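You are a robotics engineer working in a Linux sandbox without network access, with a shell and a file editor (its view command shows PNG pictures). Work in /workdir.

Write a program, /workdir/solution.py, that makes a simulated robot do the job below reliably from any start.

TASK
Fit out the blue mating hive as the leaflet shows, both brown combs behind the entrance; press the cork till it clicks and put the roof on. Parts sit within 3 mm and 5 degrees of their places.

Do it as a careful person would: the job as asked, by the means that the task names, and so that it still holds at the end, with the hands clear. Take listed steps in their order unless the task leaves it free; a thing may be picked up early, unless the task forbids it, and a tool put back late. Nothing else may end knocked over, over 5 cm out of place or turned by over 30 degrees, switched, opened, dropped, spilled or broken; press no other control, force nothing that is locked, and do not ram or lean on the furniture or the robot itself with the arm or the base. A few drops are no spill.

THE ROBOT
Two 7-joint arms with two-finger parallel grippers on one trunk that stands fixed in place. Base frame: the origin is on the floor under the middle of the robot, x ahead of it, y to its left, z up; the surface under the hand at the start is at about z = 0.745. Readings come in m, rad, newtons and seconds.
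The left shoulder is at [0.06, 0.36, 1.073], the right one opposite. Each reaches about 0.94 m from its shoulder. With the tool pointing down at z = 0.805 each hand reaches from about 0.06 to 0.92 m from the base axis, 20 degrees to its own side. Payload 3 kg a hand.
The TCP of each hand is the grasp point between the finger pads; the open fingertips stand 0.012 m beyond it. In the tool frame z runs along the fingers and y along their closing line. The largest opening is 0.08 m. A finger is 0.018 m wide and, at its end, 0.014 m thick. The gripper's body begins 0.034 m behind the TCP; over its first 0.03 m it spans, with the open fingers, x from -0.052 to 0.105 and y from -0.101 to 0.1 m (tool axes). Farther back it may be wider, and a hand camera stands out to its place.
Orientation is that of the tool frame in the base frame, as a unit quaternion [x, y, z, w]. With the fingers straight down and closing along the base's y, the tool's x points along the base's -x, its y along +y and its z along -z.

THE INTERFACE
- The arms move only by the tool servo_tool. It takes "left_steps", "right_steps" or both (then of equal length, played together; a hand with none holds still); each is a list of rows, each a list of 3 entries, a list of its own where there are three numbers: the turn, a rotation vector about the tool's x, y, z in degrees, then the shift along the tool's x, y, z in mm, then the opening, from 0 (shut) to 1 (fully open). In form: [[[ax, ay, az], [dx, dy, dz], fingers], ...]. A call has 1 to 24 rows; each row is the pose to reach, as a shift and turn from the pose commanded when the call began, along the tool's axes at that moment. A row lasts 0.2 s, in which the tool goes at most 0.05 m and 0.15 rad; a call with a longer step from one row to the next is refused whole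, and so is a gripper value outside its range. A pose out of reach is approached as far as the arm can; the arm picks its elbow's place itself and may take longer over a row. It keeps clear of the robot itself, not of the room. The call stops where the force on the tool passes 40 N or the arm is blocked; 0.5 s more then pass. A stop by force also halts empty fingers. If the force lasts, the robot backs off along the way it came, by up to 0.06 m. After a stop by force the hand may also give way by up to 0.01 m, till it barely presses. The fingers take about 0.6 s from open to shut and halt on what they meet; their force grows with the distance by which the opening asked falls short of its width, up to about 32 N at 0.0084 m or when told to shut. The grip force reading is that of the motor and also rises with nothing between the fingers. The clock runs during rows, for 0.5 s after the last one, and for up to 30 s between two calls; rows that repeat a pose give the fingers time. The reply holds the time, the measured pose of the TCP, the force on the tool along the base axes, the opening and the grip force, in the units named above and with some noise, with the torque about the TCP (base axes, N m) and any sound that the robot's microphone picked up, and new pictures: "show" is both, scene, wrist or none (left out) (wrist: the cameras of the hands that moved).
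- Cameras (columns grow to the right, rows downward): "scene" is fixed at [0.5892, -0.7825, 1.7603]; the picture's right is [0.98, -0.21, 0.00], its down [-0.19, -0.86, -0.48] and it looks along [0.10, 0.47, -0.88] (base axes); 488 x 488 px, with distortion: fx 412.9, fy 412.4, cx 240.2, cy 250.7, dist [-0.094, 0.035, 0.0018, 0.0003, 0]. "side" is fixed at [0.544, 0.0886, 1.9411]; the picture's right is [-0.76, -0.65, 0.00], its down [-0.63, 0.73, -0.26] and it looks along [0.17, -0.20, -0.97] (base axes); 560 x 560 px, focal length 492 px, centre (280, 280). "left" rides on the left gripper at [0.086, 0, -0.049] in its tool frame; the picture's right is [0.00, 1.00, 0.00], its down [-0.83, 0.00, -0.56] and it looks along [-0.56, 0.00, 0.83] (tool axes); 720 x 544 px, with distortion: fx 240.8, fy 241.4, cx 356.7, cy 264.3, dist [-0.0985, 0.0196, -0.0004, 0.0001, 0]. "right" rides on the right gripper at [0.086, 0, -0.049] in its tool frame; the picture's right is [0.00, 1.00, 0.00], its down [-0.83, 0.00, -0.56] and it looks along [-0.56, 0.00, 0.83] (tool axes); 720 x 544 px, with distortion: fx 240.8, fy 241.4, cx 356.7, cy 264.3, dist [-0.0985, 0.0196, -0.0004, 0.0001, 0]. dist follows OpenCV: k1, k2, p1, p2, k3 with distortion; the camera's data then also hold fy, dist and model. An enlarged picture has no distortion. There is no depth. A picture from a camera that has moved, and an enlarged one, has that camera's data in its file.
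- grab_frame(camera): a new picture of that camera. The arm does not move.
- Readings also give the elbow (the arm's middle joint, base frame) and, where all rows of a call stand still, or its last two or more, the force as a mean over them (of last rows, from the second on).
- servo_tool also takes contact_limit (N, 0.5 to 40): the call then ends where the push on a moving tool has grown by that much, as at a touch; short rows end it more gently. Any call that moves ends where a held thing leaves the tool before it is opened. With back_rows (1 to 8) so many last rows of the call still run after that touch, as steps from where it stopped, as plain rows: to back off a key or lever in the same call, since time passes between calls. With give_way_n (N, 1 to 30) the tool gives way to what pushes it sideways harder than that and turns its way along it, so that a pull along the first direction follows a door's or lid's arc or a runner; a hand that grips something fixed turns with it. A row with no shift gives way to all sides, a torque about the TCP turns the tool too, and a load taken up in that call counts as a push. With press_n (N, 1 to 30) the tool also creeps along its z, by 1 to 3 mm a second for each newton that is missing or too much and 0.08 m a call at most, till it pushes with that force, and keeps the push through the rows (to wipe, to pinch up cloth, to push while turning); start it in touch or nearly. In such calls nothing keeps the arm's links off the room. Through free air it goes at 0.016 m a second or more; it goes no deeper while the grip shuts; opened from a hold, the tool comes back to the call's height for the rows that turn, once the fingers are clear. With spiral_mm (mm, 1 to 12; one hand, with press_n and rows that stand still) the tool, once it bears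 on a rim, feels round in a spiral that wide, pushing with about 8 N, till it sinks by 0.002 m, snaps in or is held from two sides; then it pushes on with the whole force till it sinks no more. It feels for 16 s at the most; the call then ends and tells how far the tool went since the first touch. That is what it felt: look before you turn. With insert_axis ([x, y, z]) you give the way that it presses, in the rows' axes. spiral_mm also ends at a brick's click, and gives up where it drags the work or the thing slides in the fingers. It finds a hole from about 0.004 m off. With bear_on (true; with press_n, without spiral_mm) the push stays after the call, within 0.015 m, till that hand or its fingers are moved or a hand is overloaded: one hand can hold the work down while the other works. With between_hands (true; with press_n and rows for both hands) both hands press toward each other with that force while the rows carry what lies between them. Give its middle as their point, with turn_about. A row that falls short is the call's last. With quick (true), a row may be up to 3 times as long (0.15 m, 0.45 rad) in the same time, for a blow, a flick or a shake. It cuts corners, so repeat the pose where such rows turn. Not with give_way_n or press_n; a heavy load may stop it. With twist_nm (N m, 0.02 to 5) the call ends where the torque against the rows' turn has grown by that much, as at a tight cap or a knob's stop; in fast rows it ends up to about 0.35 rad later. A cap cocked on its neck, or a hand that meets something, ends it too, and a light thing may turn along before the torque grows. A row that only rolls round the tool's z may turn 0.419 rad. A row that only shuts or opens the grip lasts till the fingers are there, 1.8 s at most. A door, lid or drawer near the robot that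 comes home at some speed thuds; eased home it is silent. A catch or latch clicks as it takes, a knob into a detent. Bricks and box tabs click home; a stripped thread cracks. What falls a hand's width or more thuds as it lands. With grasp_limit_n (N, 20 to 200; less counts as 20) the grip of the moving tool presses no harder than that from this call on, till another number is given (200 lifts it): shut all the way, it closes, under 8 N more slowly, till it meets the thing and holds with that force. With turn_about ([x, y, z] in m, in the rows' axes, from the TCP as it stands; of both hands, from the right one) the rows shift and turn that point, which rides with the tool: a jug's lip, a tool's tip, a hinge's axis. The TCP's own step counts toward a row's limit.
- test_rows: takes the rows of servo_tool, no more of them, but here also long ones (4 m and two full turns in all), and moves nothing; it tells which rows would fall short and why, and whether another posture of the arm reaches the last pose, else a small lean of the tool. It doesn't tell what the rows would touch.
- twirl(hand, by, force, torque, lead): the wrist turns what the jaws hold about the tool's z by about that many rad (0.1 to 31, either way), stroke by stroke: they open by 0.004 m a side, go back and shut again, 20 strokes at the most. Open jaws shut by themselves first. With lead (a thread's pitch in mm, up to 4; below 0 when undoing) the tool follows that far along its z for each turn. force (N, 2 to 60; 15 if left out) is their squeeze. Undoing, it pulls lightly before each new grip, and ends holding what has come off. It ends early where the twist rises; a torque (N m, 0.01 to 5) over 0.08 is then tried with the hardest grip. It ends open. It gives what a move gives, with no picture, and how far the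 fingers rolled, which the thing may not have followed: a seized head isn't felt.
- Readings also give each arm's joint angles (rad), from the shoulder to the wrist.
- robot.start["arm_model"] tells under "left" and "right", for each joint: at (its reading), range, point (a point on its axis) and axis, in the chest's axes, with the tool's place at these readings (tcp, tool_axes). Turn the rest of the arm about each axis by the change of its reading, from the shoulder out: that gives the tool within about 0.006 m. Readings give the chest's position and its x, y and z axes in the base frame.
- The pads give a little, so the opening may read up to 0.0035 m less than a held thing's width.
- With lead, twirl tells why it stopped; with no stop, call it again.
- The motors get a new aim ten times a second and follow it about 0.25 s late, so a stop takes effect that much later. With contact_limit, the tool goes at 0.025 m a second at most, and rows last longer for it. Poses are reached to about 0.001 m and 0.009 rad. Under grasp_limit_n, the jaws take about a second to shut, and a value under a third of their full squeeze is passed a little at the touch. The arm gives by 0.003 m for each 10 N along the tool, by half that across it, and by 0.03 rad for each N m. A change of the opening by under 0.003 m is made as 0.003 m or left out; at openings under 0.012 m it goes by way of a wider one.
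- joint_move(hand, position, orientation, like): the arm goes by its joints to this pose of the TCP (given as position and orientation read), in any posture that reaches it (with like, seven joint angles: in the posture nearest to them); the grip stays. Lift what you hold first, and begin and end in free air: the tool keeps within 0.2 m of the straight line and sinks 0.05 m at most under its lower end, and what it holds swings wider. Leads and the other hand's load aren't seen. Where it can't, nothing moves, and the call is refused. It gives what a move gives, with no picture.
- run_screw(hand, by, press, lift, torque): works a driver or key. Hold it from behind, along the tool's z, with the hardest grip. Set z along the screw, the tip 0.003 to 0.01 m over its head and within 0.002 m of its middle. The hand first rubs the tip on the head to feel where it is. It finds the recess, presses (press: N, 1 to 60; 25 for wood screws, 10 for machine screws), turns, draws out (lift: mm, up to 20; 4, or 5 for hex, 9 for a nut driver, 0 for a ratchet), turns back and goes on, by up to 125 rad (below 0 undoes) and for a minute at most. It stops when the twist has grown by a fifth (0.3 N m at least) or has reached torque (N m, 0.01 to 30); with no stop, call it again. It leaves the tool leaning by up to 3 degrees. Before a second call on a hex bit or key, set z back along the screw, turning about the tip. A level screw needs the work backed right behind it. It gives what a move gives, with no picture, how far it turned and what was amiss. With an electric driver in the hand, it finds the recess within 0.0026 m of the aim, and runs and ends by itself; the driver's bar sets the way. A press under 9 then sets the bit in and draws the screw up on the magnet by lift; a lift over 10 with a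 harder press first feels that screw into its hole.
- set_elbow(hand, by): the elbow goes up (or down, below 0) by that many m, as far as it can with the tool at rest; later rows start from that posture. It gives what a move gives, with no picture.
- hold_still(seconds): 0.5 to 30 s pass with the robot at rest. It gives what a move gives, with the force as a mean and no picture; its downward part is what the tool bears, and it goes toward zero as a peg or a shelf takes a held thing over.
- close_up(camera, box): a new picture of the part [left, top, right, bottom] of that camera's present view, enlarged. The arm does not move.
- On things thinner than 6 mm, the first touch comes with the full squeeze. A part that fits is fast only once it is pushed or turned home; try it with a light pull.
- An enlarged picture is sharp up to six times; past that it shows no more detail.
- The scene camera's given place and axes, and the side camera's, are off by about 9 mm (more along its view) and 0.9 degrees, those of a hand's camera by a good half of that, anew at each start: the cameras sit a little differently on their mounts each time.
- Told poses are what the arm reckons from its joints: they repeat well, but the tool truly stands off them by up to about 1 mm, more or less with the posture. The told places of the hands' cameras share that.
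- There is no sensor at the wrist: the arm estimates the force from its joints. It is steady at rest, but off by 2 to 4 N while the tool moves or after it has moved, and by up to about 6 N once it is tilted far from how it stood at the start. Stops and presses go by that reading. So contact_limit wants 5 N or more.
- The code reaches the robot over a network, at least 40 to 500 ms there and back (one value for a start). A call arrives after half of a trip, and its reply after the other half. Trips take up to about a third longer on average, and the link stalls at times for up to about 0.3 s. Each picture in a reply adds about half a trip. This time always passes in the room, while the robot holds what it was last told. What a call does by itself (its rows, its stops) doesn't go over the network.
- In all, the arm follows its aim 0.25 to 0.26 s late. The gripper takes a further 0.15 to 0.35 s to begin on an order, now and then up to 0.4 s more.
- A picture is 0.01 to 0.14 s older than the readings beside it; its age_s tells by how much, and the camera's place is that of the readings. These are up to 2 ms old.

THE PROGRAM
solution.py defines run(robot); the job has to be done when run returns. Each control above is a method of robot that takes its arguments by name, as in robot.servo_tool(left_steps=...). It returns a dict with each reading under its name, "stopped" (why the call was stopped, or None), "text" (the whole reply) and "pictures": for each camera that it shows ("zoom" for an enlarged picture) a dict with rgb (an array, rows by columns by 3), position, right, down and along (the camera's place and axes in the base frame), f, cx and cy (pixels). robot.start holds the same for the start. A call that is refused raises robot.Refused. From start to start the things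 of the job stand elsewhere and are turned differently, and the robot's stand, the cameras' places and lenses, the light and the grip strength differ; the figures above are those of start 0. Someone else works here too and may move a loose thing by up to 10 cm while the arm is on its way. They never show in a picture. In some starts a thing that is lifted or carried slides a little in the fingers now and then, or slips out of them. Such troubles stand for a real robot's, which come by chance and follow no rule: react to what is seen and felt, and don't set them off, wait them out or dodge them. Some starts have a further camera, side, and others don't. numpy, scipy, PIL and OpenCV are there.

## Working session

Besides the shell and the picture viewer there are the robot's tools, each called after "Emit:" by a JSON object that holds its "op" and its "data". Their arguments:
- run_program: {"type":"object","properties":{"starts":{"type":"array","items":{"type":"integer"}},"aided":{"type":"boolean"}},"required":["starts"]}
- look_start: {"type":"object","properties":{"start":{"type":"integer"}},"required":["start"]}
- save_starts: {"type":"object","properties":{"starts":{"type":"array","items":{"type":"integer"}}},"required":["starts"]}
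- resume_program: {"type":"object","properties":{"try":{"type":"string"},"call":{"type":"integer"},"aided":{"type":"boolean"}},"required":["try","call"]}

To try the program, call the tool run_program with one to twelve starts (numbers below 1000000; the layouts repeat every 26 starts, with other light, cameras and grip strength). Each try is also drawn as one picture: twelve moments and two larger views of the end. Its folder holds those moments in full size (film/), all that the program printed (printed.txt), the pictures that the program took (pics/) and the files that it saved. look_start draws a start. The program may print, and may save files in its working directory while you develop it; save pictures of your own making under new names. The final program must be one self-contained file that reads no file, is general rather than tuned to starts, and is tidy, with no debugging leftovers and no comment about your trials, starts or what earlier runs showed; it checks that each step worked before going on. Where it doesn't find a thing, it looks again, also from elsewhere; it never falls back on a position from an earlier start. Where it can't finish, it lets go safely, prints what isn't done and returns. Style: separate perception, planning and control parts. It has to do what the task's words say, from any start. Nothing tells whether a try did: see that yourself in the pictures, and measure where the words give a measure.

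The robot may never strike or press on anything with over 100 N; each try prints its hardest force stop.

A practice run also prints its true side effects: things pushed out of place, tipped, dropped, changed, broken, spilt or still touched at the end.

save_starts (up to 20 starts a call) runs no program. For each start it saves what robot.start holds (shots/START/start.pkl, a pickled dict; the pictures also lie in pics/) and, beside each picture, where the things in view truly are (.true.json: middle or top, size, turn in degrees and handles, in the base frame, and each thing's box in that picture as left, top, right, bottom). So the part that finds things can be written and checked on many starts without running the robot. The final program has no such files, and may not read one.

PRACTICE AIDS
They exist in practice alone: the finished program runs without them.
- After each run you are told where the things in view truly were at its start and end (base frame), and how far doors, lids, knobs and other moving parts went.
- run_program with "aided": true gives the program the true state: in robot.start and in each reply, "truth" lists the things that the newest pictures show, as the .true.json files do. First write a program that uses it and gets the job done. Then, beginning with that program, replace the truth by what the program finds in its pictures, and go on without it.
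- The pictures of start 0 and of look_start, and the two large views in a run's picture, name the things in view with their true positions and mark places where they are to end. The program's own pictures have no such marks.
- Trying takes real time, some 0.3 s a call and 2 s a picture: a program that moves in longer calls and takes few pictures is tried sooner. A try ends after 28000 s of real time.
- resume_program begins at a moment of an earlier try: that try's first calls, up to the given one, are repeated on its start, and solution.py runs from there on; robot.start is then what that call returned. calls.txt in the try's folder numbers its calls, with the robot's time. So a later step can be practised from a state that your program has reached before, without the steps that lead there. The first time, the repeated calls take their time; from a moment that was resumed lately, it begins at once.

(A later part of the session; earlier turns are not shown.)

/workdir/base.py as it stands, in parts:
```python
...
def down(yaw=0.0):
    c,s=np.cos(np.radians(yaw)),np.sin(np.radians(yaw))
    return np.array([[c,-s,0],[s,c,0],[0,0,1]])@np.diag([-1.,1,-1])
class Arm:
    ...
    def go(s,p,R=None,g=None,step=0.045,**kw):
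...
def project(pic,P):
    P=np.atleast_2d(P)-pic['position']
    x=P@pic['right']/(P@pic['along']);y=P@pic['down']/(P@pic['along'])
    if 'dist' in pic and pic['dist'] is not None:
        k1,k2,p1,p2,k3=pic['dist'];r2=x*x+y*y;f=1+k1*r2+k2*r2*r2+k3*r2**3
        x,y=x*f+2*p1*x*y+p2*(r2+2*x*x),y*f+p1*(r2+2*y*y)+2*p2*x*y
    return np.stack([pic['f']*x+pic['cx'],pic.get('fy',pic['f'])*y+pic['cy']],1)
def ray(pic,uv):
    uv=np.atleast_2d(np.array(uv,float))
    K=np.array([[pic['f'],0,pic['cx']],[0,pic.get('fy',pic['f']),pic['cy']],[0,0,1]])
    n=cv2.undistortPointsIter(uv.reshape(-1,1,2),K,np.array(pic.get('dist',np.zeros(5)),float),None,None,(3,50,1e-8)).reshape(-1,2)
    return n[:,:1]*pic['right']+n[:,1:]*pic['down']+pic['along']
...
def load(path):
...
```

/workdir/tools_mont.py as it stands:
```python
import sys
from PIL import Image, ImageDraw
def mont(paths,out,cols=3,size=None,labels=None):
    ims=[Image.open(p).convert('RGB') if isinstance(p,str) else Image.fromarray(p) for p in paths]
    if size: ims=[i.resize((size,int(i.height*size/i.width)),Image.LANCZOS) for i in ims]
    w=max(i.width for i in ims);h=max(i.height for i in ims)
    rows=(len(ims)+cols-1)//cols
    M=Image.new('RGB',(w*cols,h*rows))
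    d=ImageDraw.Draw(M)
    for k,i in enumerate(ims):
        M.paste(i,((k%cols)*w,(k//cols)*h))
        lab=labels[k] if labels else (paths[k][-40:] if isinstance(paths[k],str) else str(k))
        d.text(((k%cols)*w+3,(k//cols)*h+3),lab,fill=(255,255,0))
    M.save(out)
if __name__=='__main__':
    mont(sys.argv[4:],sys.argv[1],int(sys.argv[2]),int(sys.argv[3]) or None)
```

View /workdir/v/m.png

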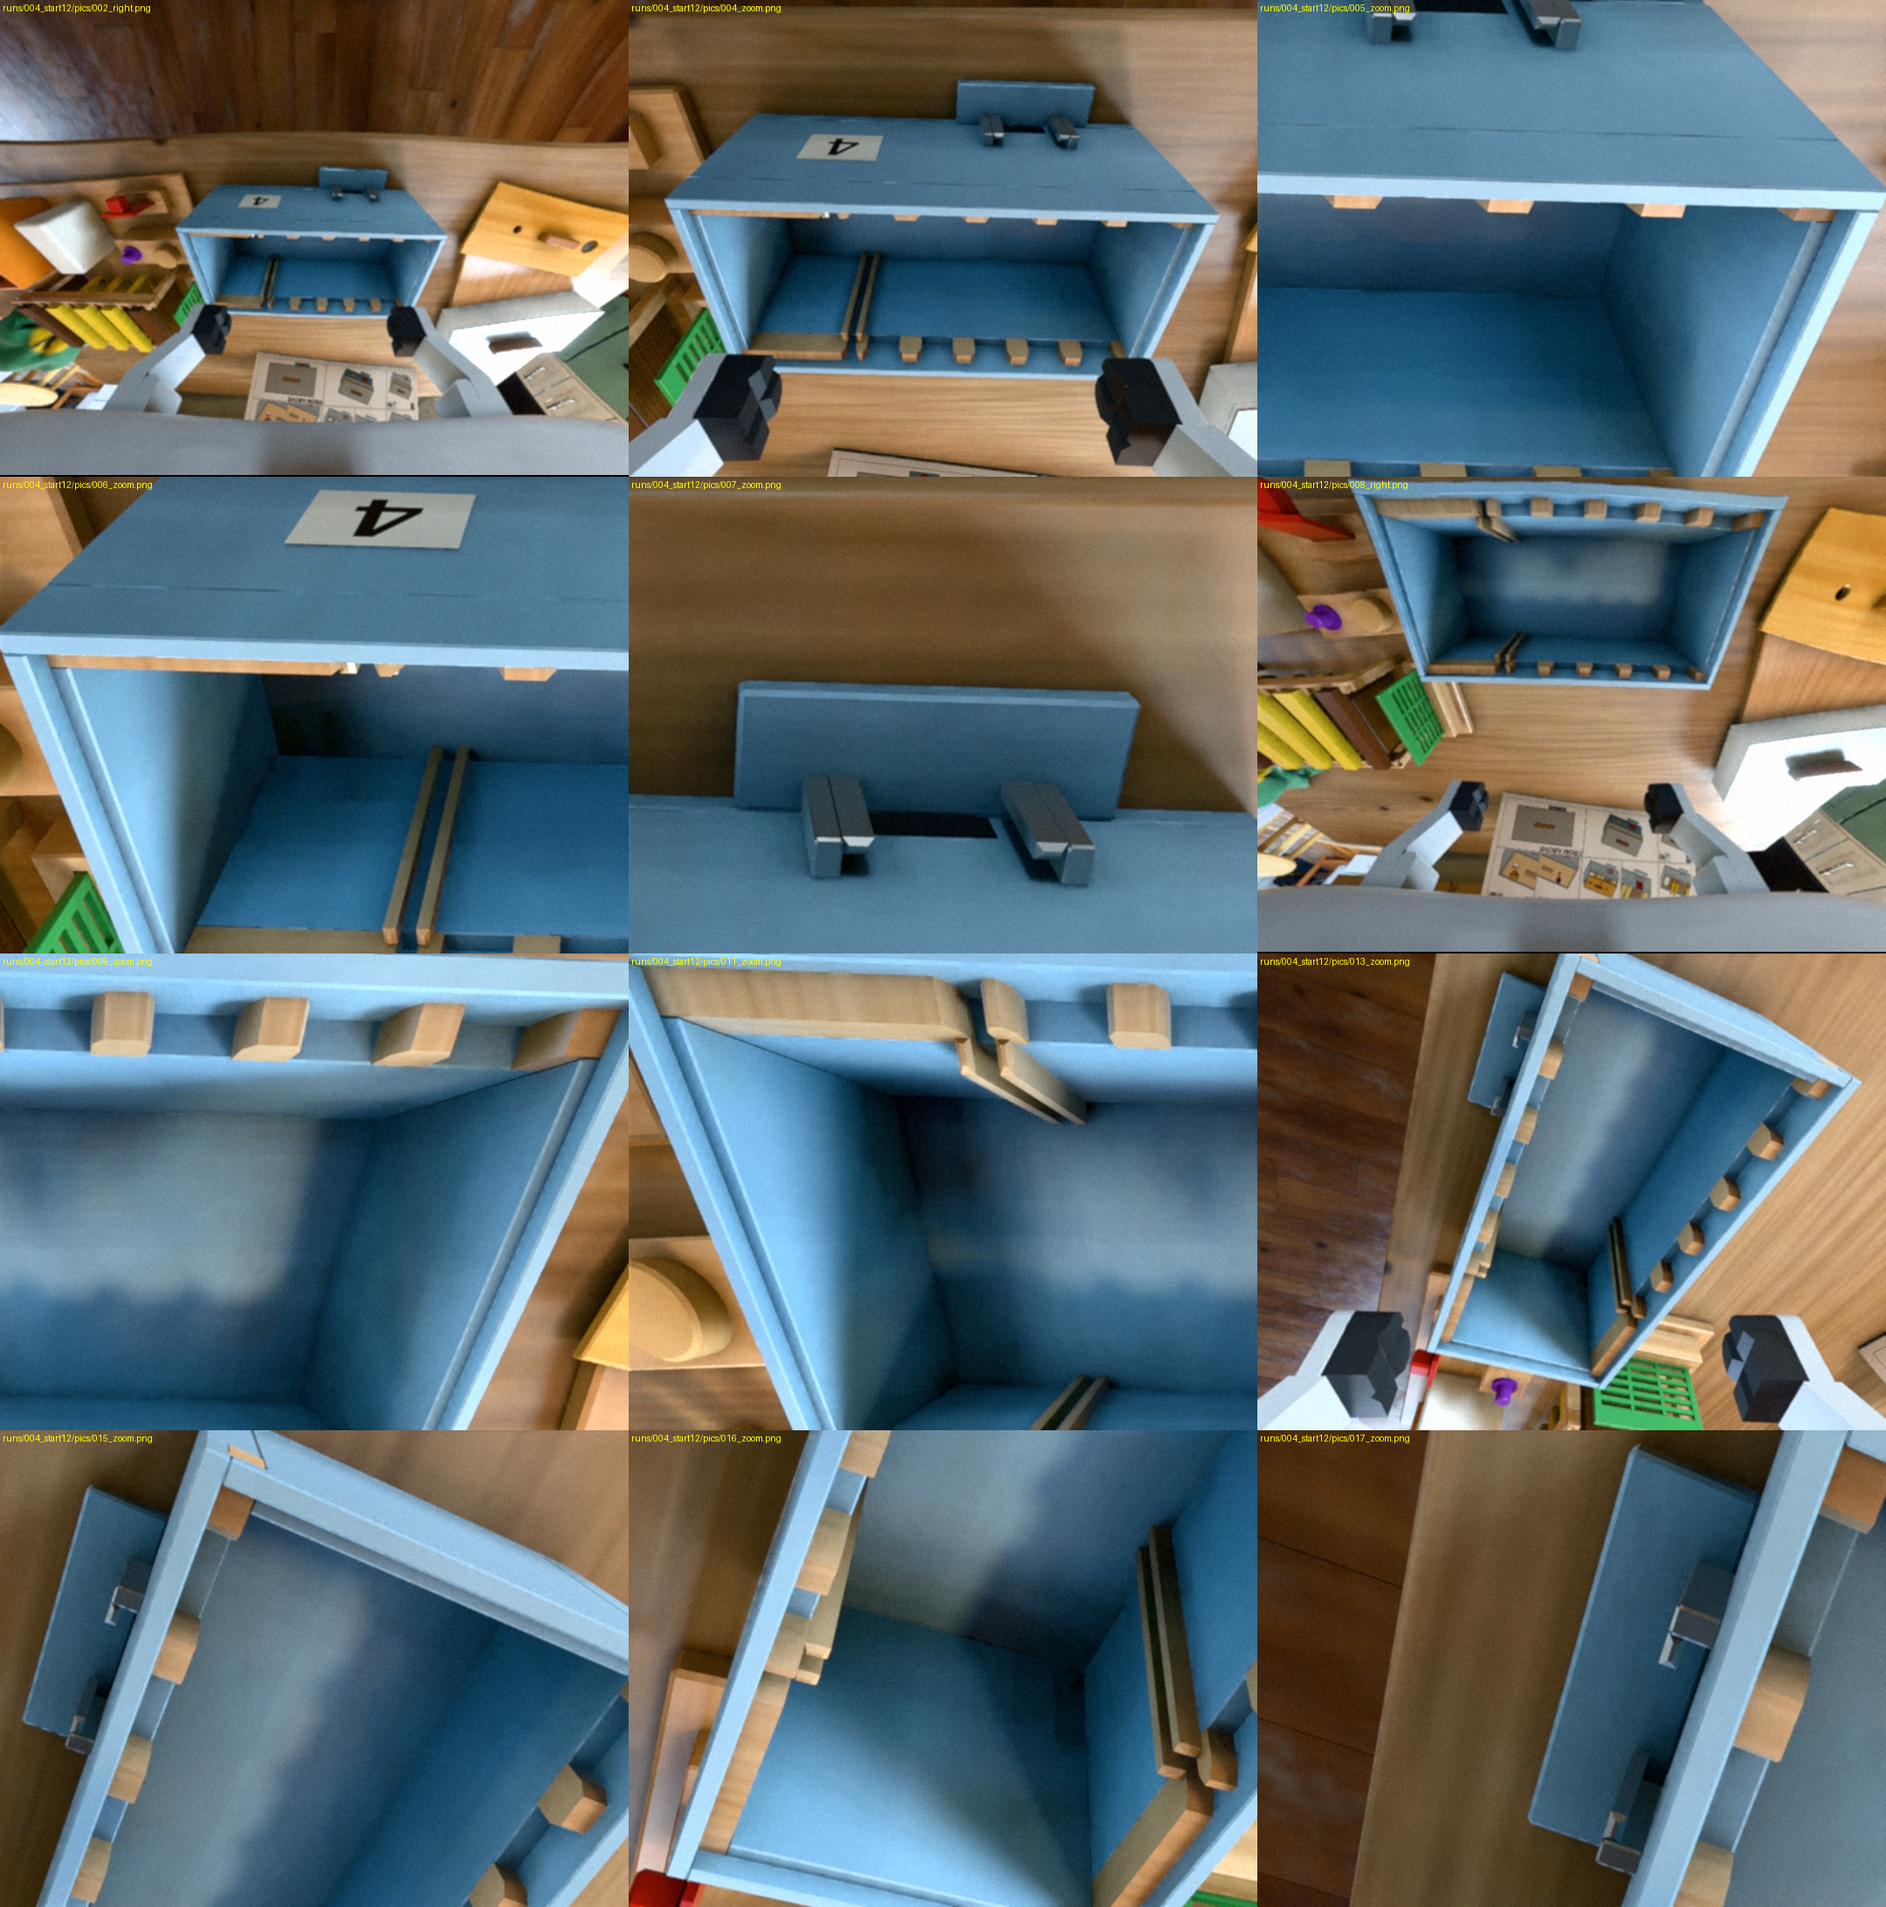

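View /workdir/v/m3.png

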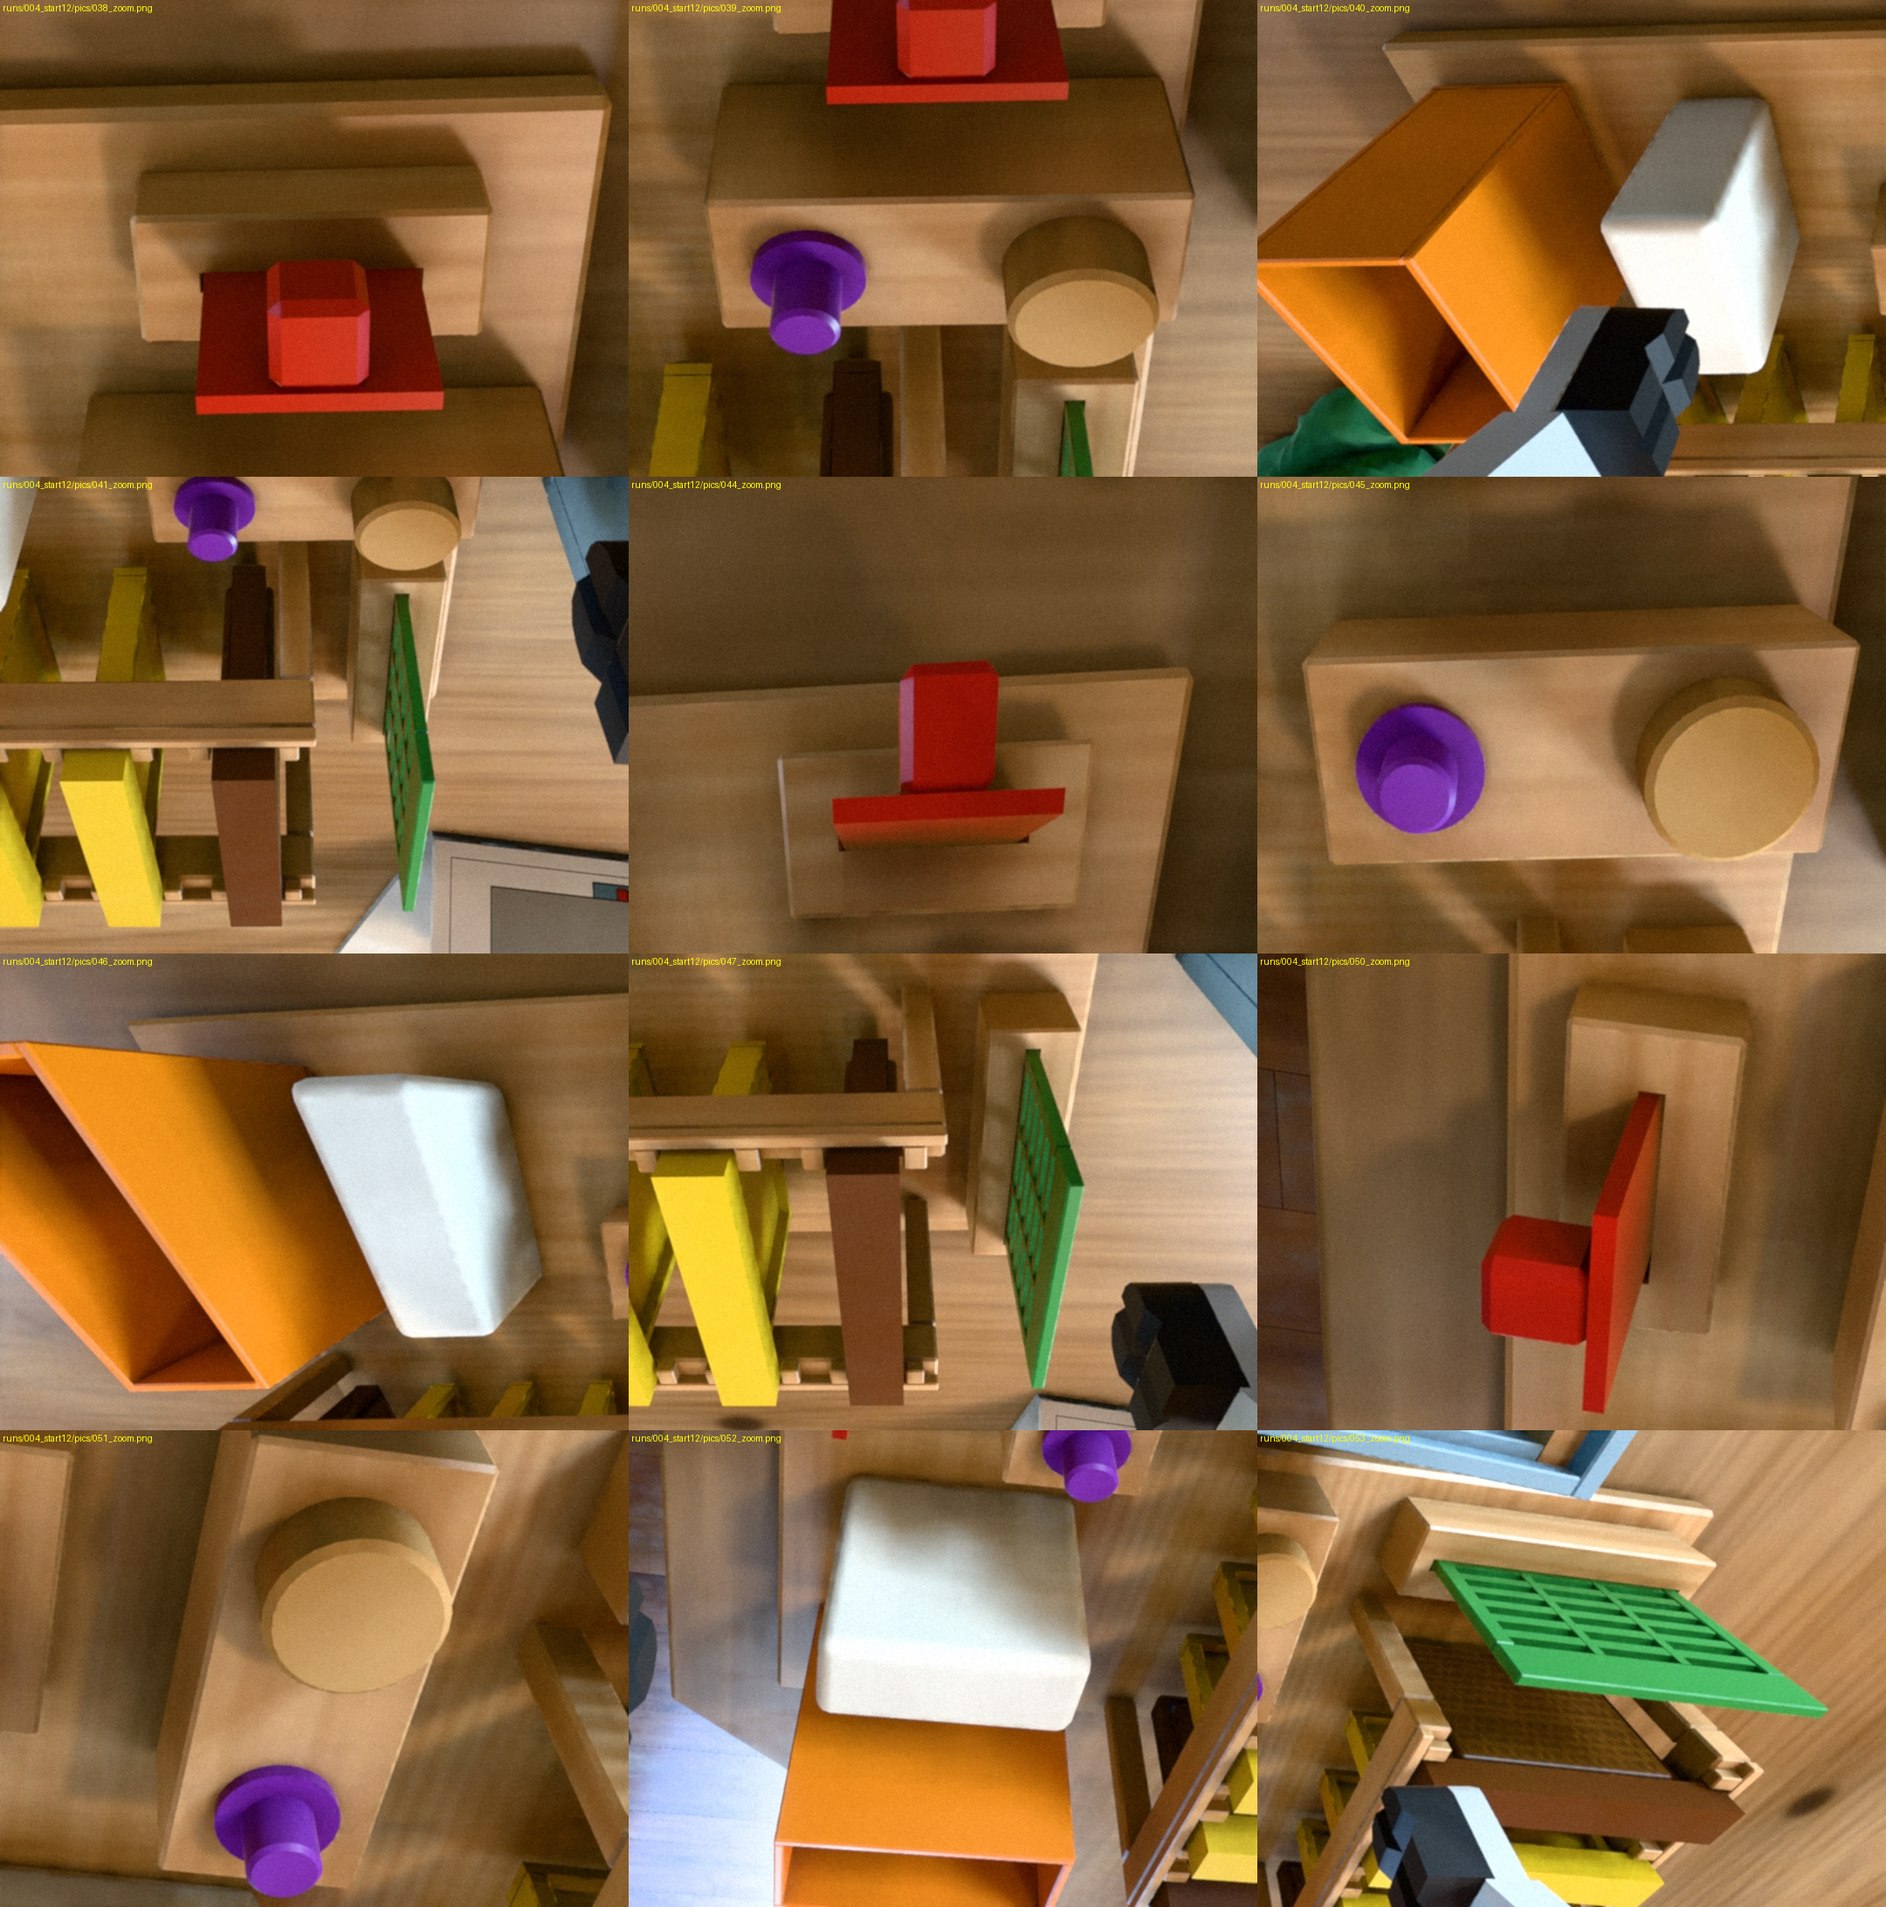

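```bash
cd /workdir; cat > tools_ba.py <<'EOF'
import numpy as np, cv2, glob, json, sys, itertools
from base import *
from scipy.optimize import least_squares
def camR(p):
    M=np.stack([p['right'],p['down'],p['along']],1);u,_,v=np.linalg.svd(M);return u@v
def corrected(p,x):
    q=dict(p);R=camR(p);q['position']=p['position']+R@x[:3]
    R2=R@Rot.from_rotvec(x[3:]).as_matrix();q['right'],q['down'],q['along']=R2.T;return q
def norm(p,uv):
    q=dict(p);q['right'],q['down'],q['along']=np.eye(3);return ray(q,uv)
def matches(pics):
    sift=cv2.SIFT_create(3000,contrastThreshold=0.015)
    F=[]
    for p in pics:
        g=cv2.cvtColor(p['rgb'],cv2.COLOR_RGB2GRAY)
        k,d=sift.detectAndCompute(g,None)
        F.append((np.array([a.pt for a in k])+0.5-0.25,d))
    M=[]
    for i,j in itertools.combinations(range(len(pics)),2):
        if np.linalg.norm(pics[i]['position']-pics[j]['position'])<0.01 or F[i][1] is None or F[j][1] is None or len(F[j][0])<3: continue
        m=cv2.BFMatcher().knnMatch(F[i][1],F[j][1],k=2)
        m=[a for a,b in m if a.distance<0.75*b.distance]
        if not m: continue
        a=norm(pics[i],F[i][0][[q.queryIdx for q in m]]);b=norm(pics[j],F[j][0][[q.trainIdx for q in m]])
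        M+= [(i,j,u,v) for u,v in zip(a,b)]
    return M
def calib(pics):
    M=matches(pics)
    I=np.array([m[0] for m in M]);J=np.array([m[1] for m in M]);A=np.array([m[2] for m in M]);B=np.array([m[3] for m in M])
    Rs=np.array([camR(p) for p in pics]);Ps=np.array([p['position'] for p in pics])
    A/=np.linalg.norm(A,axis=1)[:,None];B/=np.linalg.norm(B,axis=1)[:,None]
    def res(x,s):
        R=Rs@Rot.from_rotvec(x[3:]).as_matrix();P=Ps+Rs@x[:3]
        a=np.einsum('nij,nj->ni',R[I[s]],A[s]);b=np.einsum('nij,nj->ni',R[J[s]],B[s]);t=P[J[s]]-P[I[s]]
        e=np.einsum('ni,ni->n',np.cross(a,b),t)
        return e/np.sqrt((np.cross(a,t)**2).sum(1)+(np.cross(b,t)**2).sum(1))*240
    x=np.zeros(6);s=np.ones(len(M),bool)
    for th in(12,5,2,1,0.6):
        s=np.abs(res(x,np.ones(len(M),bool)))<th
        r=least_squares(lambda x:res(x,s),x,loss='cauchy',f_scale=th/3,x_scale=[1e-3]*3+[5e-3]*3);x=r.x
    cov=np.linalg.inv(r.jac.T@r.jac)*np.mean(r.fun**2)
    print(len(M),s.sum(),'rms',np.sqrt(np.mean(r.fun**2)).round(3),'t mm',(x[:3]*1000).round(2),'deg',np.degrees(x[3:]).round(3),'sd',(np.sqrt(np.diag(cov))*np.r_[[1000]*3,[57.3]*3]).round(3))
    return x
if __name__=='__main__':
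    P='runs/004_start12/pics/'
    f=sorted(glob.glob(P+'*.png'))
    R=[load(x) for x in f if 'right' in x or('zoom' in x and int(x[-12:-9])<60)]
    x=calib([p for p in R if 'dist' in p]);x=calib(R);np.save('v/x12r.npy',x)
    R=[load(x) for x in f if 'left' in x or('zoom' in x and int(x[-12:-9])>60)]
    x=calib([p for p in R if 'dist' in p]);x=calib(R);np.save('v/x12l.npy',x)
EOF
time python3 tools_ba.py; cat runs/004_start12/pics/002_right.json; cat runs/004_start12/pics/000_right.json
```

```text
2991 529 rms 0.29 t mm [  1.45 -18.31  19.61] deg [ 0.853 -0.241 -0.693] sd [ 0.223 11.454 16.783  0.042  0.03   0.038]
32839 1149 rms 0.302 t mm [ 0.87 -0.92 -6.47] deg [ 0.784 -0.197 -0.626] sd [0.087 4.103 6.052 0.021 0.016 0.017]
704 189 rms 0.276 t mm [ -2.09 -47.19  65.84] deg [ 0.068  0.196 -0.257] sd [ 0.316 20.949 30.931  0.044  0.048  0.065]
3828 521 rms 0.275 t mm [ -1.86 -17.09  22.52] deg [ 0.076  0.151 -0.184] sd [ 0.199 14.067 20.725  0.034  0.033  0.048]
{"position": [0.5577, -0.1543, 0.9892], "right": [0.0033, 1.0, -0.002], "down": [0.8295, -0.0016, 0.5585], "along": [0.5585, -0.0035, -0.8295], "f": 240.8, "cx": 356.7, "cy": 264.3, "fy": 241.4, "dist": [-0.0985, 0.0196, -0.0004, 0.0001, 0], "model": "radial", "age_s": 0.04}{"position": [0.2023, -0.712, 1.0636], "right": [0.0023, 1.0, 0.0014], "down": [0.8276, -0.0027, 0.5614], "along": [0.5614, -0.0001, -0.8276], "f": 240.8, "cx": 356.7, "cy": 264.3, "fy": 241.4, "dist": [-0.0985, 0.0196, -0.0004, 0.0001, 0], "model": "radial", "age_s": 0.049}
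real	0m21.694s
user	0m36.515s
sys	0m1.003s
```

```bash
cd /workdir; cat > tools_rect.py <<'EOF'
from tools_ba import *
from PIL import Image, ImageDraw
def Rz(d): return Rot.from_euler('z',d,degrees=True).as_matrix()
def rect(p,O,U,V,ur,vr,s=8,grid=10):
    """O origin, U,V unit axes; ranges in mm; s px per mm"""
    u=np.arange(ur[0],ur[1],1/s)+.5/s;v=np.arange(vr[1],vr[0],-1/s)-.5/s
    uu,vv=np.meshgrid(u,v)
    P=O+(uu.reshape(-1,1)*U+vv.reshape(-1,1)*V)/1000
    q=(project(p,P)-0.5).astype(np.float32).reshape(len(v),len(u),2)
    im=Image.fromarray(cv2.remap(p['rgb'],q[...,0],q[...,1],cv2.INTER_CUBIC));d=ImageDraw.Draw(im,'RGBA')
    for a in range(int(np.ceil(ur[0]/grid))*grid,ur[1],grid):
        x=(a-ur[0])*s;d.line([x,0,x,im.height],fill=(255,255,255,70));d.text((x+2,im.height-12),str(a),fill=(255,255,0))
    for a in range(int(np.ceil(vr[0]/grid))*grid,vr[1],grid):
        y=(vr[1]-a)*s;d.line([0,y,im.width,y],fill=(255,255,255,70));d.text((2,y+1),str(a),fill=(255,255,0))
    return np.array(im)
EOF
python3 - <<'EOF'
from tools_rect import *
P='runs/004_start12/pics/'
f=sorted(glob.glob(P+'*.png'))
for side,sel in(('r',[x for x in f if 'right' in x or('zoom' in x and int(x[-12:-9])<60)]),('l',[x for x in f if 'left' in x or('zoom' in x and int(x[-12:-9])>60)])):
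    x=np.load(f'v/x12{side}.npy');pics=[corrected(load(a),x) for a in sel]
    Z=[]
    for i,j,a,b in matches(pics):
        d1=camR(pics[i])@a;d2=camR(pics[j])@b
        t=np.linalg.lstsq(np.stack([d1,-d2],1),pics[j]['position']-pics[i]['position'],rcond=None)[0]
        A=pics[i]['position']+t[0]*d1;B=pics[j]['position']+t[1]*d2
        if np.linalg.norm(A-B)<0.0005 and 0.65<A[2]<0.9:Z.append(A[2])
    h,e=np.histogram(Z,bins=np.arange(.65,.9,.001));print([(round(float(a),3),int(b)) for a,b in zip(e,h) if b>3])
EOF
```

```text
[(0.716, 5), (0.748, 4), (0.758, 7), (0.759, 11), (0.76, 5), (0.761, 4), (0.762, 5), (0.775, 7), (0.776, 6), (0.782, 4), (0.784, 4), (0.785, 10), (0.786, 7), (0.787, 5), (0.788, 4), (0.793, 5), (0.795, 4), (0.796, 5), (0.797, 4), (0.798, 4), (0.809, 4), (0.818, 5), (0.821, 4), (0.824, 8), (0.827, 4), (0.828, 13), (0.829, 9), (0.83, 5), (0.831, 4), (0.832, 8), (0.833, 7), (0.834, 5), (0.835, 4), (0.837, 13), (0.838, 9), (0.839, 9), (0.84, 12), (0.841, 20), (0.842, 8), (0.843, 5), (0.844, 4), (0.845, 4), (0.847, 9), (0.848, 7), (0.852, 4), (0.855, 5)]
[(0.699, 4), (0.703, 4), (0.705, 7), (0.706, 5), (0.708, 4), (0.709, 4), (0.711, 7), (0.713, 5), (0.714, 5), (0.715, 6), (0.717, 10), (0.718, 41), (0.719, 23), (0.72, 5), (0.721, 6), (0.722, 8), (0.723, 7), (0.724, 4), (0.725, 7), (0.726, 4), (0.73, 6), (0.732, 4), (0.756, 4)]
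```

```bash
cd /workdir; python3 - <<'EOF'
from tools_rect import *
from tools_mont import mont
P='runs/004_start12/pics/'
x=np.load('v/x12r.npy')
def L(n,dz=0):
    p=corrected(load(glob.glob(P+f'{n:03d}_*.png')[0]),x);p['position']=p['position']+[0,0,dz];return p
R=Rz(-91);O=np.array([0.698,-0.155,0.845])
ims=[rect(L(n),O,R[:,0],R[:,1],(-130,130),(-75,75),3.5) for n in(4,8,13,20)]
mont(ims,'v/m.png',2)
EOF
```

```text
(no output)
```

View /workdir/v/m.png

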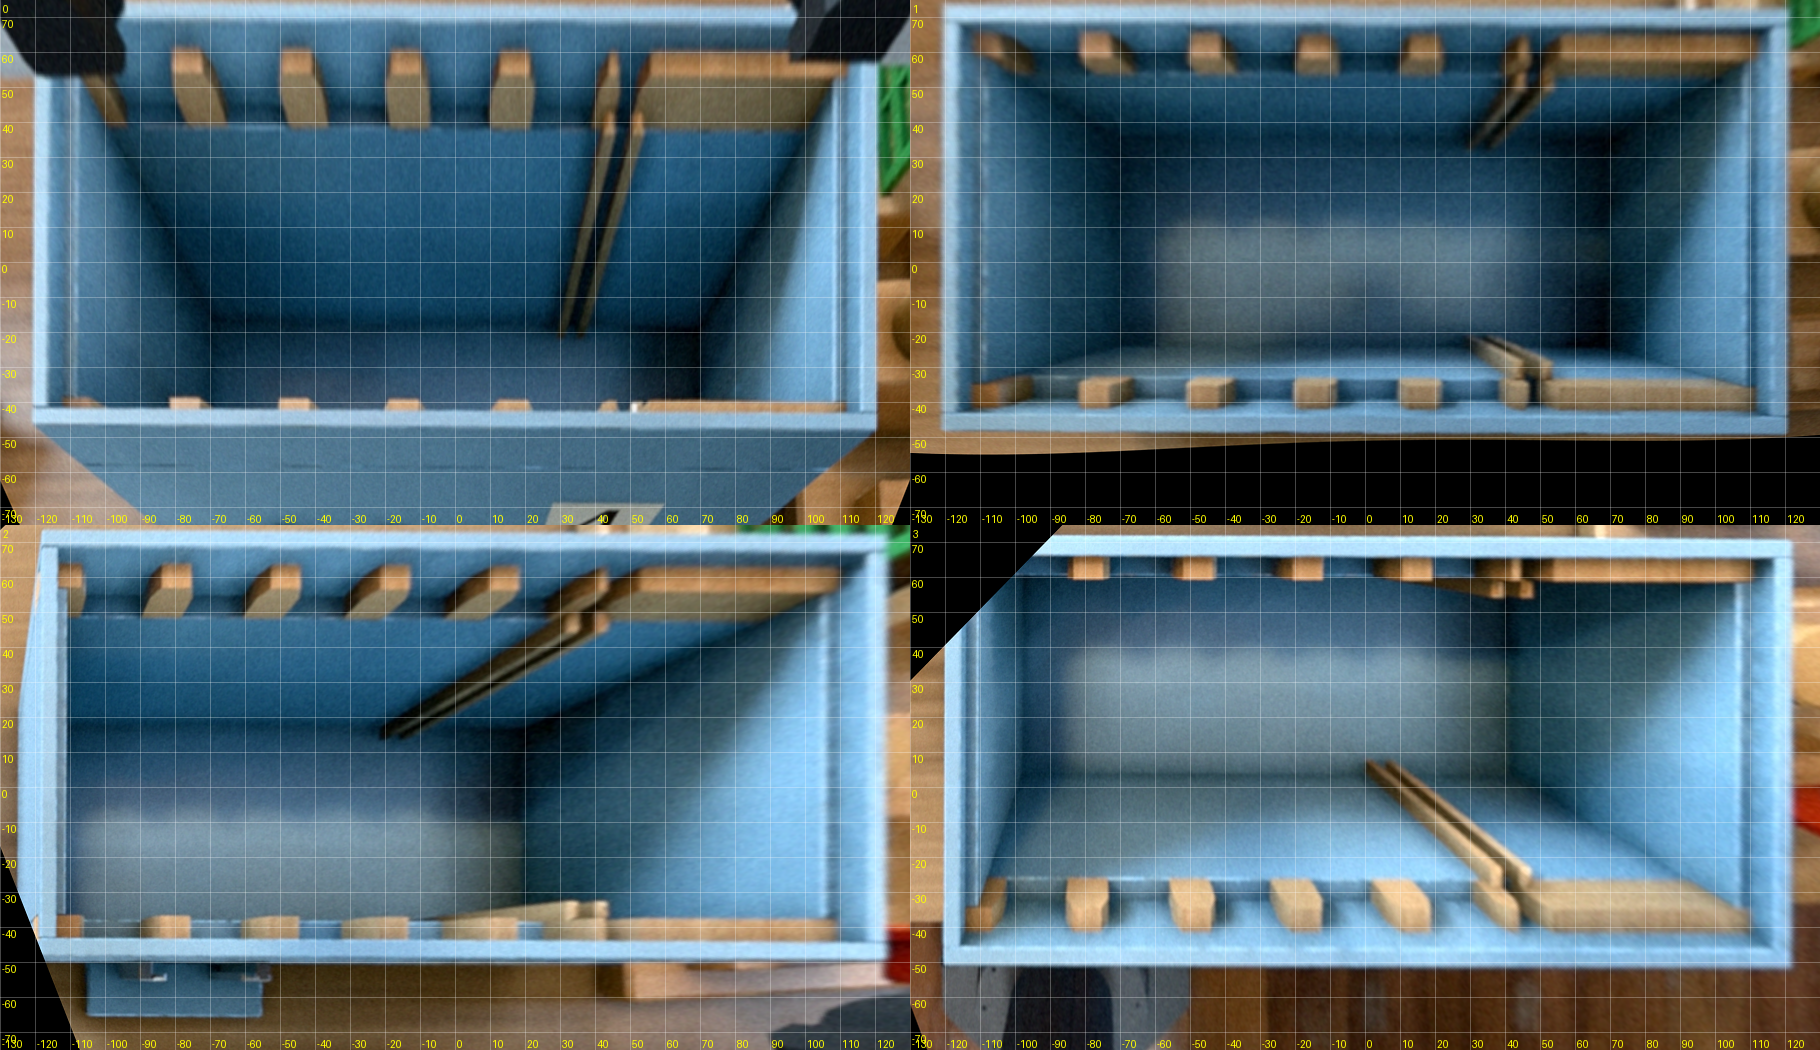

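```bash
cd /workdir; python3 - <<'EOF'
import pickle
from tools_ba import *
for s in range(0,13,2):
    d=pickle.load(open(f'shots/{s}/start.pkl','rb'))
    for h in('left','right'):
        R=Rot.from_quat(d[h+'_orientation']).as_matrix();p=d['pictures'][h]
        print(s,h,(R.T@(p['position']-d[h+'_position'])*1000).round(2),(R.T@p['along']).round(4),(R.T@p['right']).round(4), np.round(np.array(d['arm_model'][h]['tcp'])+d['chest position']-d[h+'_position'],4))
EOF
(cat base.py; cat <<'EOF'
CAM=np.array([0.086,0,-0.049])
def zoom(robot,cam,pic,P,size):
    u,v=project(pic,P)[0]
    half=max(60,size/2*240.8/((np.array(P)-pic['position'])@pic['along']))
    b=[max(0,int(u-half)),max(0,int(v-half*0.756)),min(720,int(u+half)),min(544,int(v+half*0.756))]
    return robot.close_up(camera=cam,box=b)
def run(robot):
    L=Arm(robot,'left');R=Arm(robot,'right')
    import pickle
    log=[]
    R.go([0.55,-0.30,1.10],down(90)@Rot.from_euler('y',-40,degrees=True).as_matrix())
    pic=robot.grab_frame(camera='right')['pictures']['right']
    T=np.array([0.55,-0.02,1.0])
    for yaw,g in((90,1),(90,0.2),(0,1),(45,0.5),(-90,1)):
        r=L.go(T,down(yaw),g);r=L.go(T,down(yaw),g);r=L.go(T,down(yaw),g)
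        a=zoom(robot,'right',pic,T+[0,0,0.08],0.42);b=zoom(robot,'right',pic,T+[0,0,0.02],0.16)
        print(yaw,r['left_position'],r['left_orientation'],r['left_width'],a.keys() if yaw==0 else '')
        log.append((r['left_position'],r['left_orientation'],r['left_width'],a['pictures']['zoom'],b['pictures']['zoom']))
    pickle.dump(log,open('hand.pkl','wb'))
    for g in(1,0.5,0):
        for k in range(3): r=R.go(R.p,R.R,g)
        print(r['right_width'],r['right_finger_force'])
        robot.close_up(camera='right',box=[180,270,540,544])
EOF
) > solution.py
```

```text
0 left [ 85.2   -0.47 -48.4 ] [-5.616e-01 -1.000e-04  8.274e-01] [7.e-04 1.e+00 6.e-04] [0.     0.0001 0.0001]
0 right [ 86.5  -0.4 -48.4] [-5.610e-01 -8.000e-04  8.278e-01] [-6.e-04  1.e+00  5.e-04] [0.0002 0.0001 0.0002]
2 left [ 86.8   0.1 -48.7] [-0.563  -0.0017  0.8264] [-0.0017  1.      0.001 ] [ 0.0002 -0.0001  0.0003]
2 right [ 85.8    0.45 -48.2 ] [-0.5625 -0.0016  0.8268] [-2.3e-03  1.0e+00  4.0e-04] [ 0.0002 -0.0002 -0.0001]
4 left [ 85.8   0.7 -48.9] [-5.627e-01  6.000e-04  8.266e-01] [ 5.e-04  1.e+00 -4.e-04] [-0.0001  0.      0.0002]
4 right [ 85.6  -0.1 -48.6] [-5.633e-01  4.000e-04  8.263e-01] [ 4.e-04  1.e+00 -3.e-04] [-0.0001 -0.0002  0.0001]
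6 left [ 85.     0.83 -48.4 ] [-5.634e-01  3.000e-04  8.262e-01] [ 2.e-04  1.e+00 -3.e-04] [0.0001 0.0002 0.    ]
6 right [ 85.1  -0.6 -48.5] [-5.622e-01  5.000e-04  8.271e-01] [-6.e-04  1.e+00 -1.e-03] [ 0.0006 -0.0001  0.0001]
8 left [ 86.9   -0.37 -48.3 ] [-0.5624  0.0014  0.8269] [ 4.0e-04  1.0e+00 -1.4e-03] [-0.0001  0.0001 -0.0001]
8 right [ 86.4   0.2 -48.1] [-5.624e-01  1.000e-04  8.269e-01] [6.e-04 1.e+00 3.e-04] [-0.0002 -0.0002 -0.0002]
10 left [ 84.8  -0.4 -48.3] [-5.629e-01  3.000e-04  8.266e-01] [9.e-04 1.e+00 2.e-04] [-0.0002 -0.0001 -0.0001]
10 right [ 86.    -0.7  -48.23] [-5.640e-01  1.000e-04  8.259e-01] [-1.e-04  1.e+00 -1.e-04] [-0.0001 -0.0001  0.    ]
12 left [ 85.9  -0.8 -48.7] [-5.610e-01 -1.000e-04  8.278e-01] [-1.3e-03  1.0e+00 -8.0e-04] [-0.0004  0.0003  0.    ]
12 right [ 86.4   -0.18 -48.5 ] [-5.614e-01 -6.000e-04  8.276e-01] [-3.e-04  1.e+00  6.e-04] [0.0002 0.0002 0.0001]
```

Emit:
{"op": "run_program", "data": {"starts": [12]}}

```text
start 12: the program ran to its end; ended at 53 s after 39 calls; force stops 0; side effects: none; picture: runs/005_start12/film.png
truly, at the start (base frame, m): mating hive body middle [0.698, -0.155, 0.795], turned -91.0 degrees; yellow foundation frame middle [0.833, -0.424, 0.804], turned -88.0 degrees; brown comb frame middle [0.838, -0.553, 0.804], turned -88.0 degrees; brown comb frame middle [0.832, -0.381, 0.804], turned -88.0 degrees; yellow foundation frame middle [0.835, -0.467, 0.804], turned -88.0 degrees; yellow foundation frame middle [0.837, -0.51, 0.804], turned -88.0 degrees; queen excluder middle [0.83, -0.328, 0.799], turned -88.0 degrees; hive feeder middle [0.701, -0.548, 0.799], turned -88.0 degrees; bee fondant middle [0.698, -0.468, 0.79], turned -88.0 degrees; entrance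 gate middle [0.649, -0.367, 0.782], turned -88.0 degrees; inner cover middle [0.709, 0.182, 0.767], turned 79.0 degrees; queen cell holder middle [0.722, -0.392, 0.784], turned -88.0 degrees; hive roof middle [0.925, 0.226, 0.788], turned 100.0 degrees; feed hole cork middle [0.72, -0.337, 0.794], turned -88.0 degrees
truly, at the end (base frame, m): mating hive body middle [0.698, -0.155, 0.795], turned -91.0 degrees; yellow foundation frame middle [0.833, -0.424, 0.804], turned -88.0 degrees; brown comb frame middle [0.838, -0.553, 0.804], turned -88.0 degrees; brown comb frame middle [0.832, -0.381, 0.804], turned -88.0 degrees; yellow foundation frame middle [0.835, -0.467, 0.804], turned -88.0 degrees; yellow foundation frame middle [0.837, -0.51, 0.804], turned -88.0 degrees; queen excluder middle [0.83, -0.328, 0.799], turned -88.0 degrees; hive feeder middle [0.701, -0.548, 0.799], turned -88.0 degrees; bee fondant middle [0.698, -0.468, 0.79], turned -88.0 degrees; entrance gate middle [0.649, -0.367, 0.782], turned -88.0 degrees; inner cover middle [0.709, 0.182, 0.767], turned 79.0 degrees; queen cell holder middle [0.722, -0.392, 0.784], turned -88.0 degrees; hive roof middle [0.925, 0.226, 0.788], turned 100.0 degrees; feed hole cork middle [0.72, -0.337, 0.794], turned -88.0 degrees; frame board middle [0.769, -0.446, 0.79], turned -88.0 degrees
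90 [0.5505, -0.0196, 1.0003] [-0.707, 0.708, 0.001, 0.0] 0.0801 
90 [0.5497, -0.0194, 1.0003] [-0.706, 0.708, 0.003, 0.0] 0.0161 
0 [0.5497, -0.021, 1.0004] [-0.001, 1.0, 0.0, 0.003] 0.0801 dict_keys(['stopped', 'text', '2.38 times; it has an f, cx and cy of its own', 'pictures'])
45 [0.5502, -0.0197, 1.0001] [-0.383, 0.924, -0.001, 0.0] 0.04 
-90 [0.5504, -0.0196, 0.9993] [0.707, 0.707, -0.002, 0.001] 0.0801 
0.0801 0.0
0.04 0.1
0.0 20.5
```

```bash
cd /workdir; P=runs/005_start12/pics; ls $P/*zoom.png | tr '\n' ' '; python3 tools_mont.py v/m.png 3 600 $(ls $P/*zoom.png | sed -n '1p;2p;4p;5p;6p;9p;11p;12p;13p')
```

```text
runs/005_start12/pics/007_zoom.png runs/005_start12/pics/008_zoom.png runs/005_start12/pics/013_zoom.png runs/005_start12/pics/014_zoom.png runs/005_start12/pics/019_zoom.png runs/005_start12/pics/020_zoom.png runs/005_start12/pics/025_zoom.png runs/005_start12/pics/026_zoom.png runs/005_start12/pics/031_zoom.png runs/005_start12/pics/032_zoom.png runs/005_start12/pics/037_zoom.png runs/005_start12/pics/042_zoom.png runs/005_start12/pics/046_zoom.png 
```

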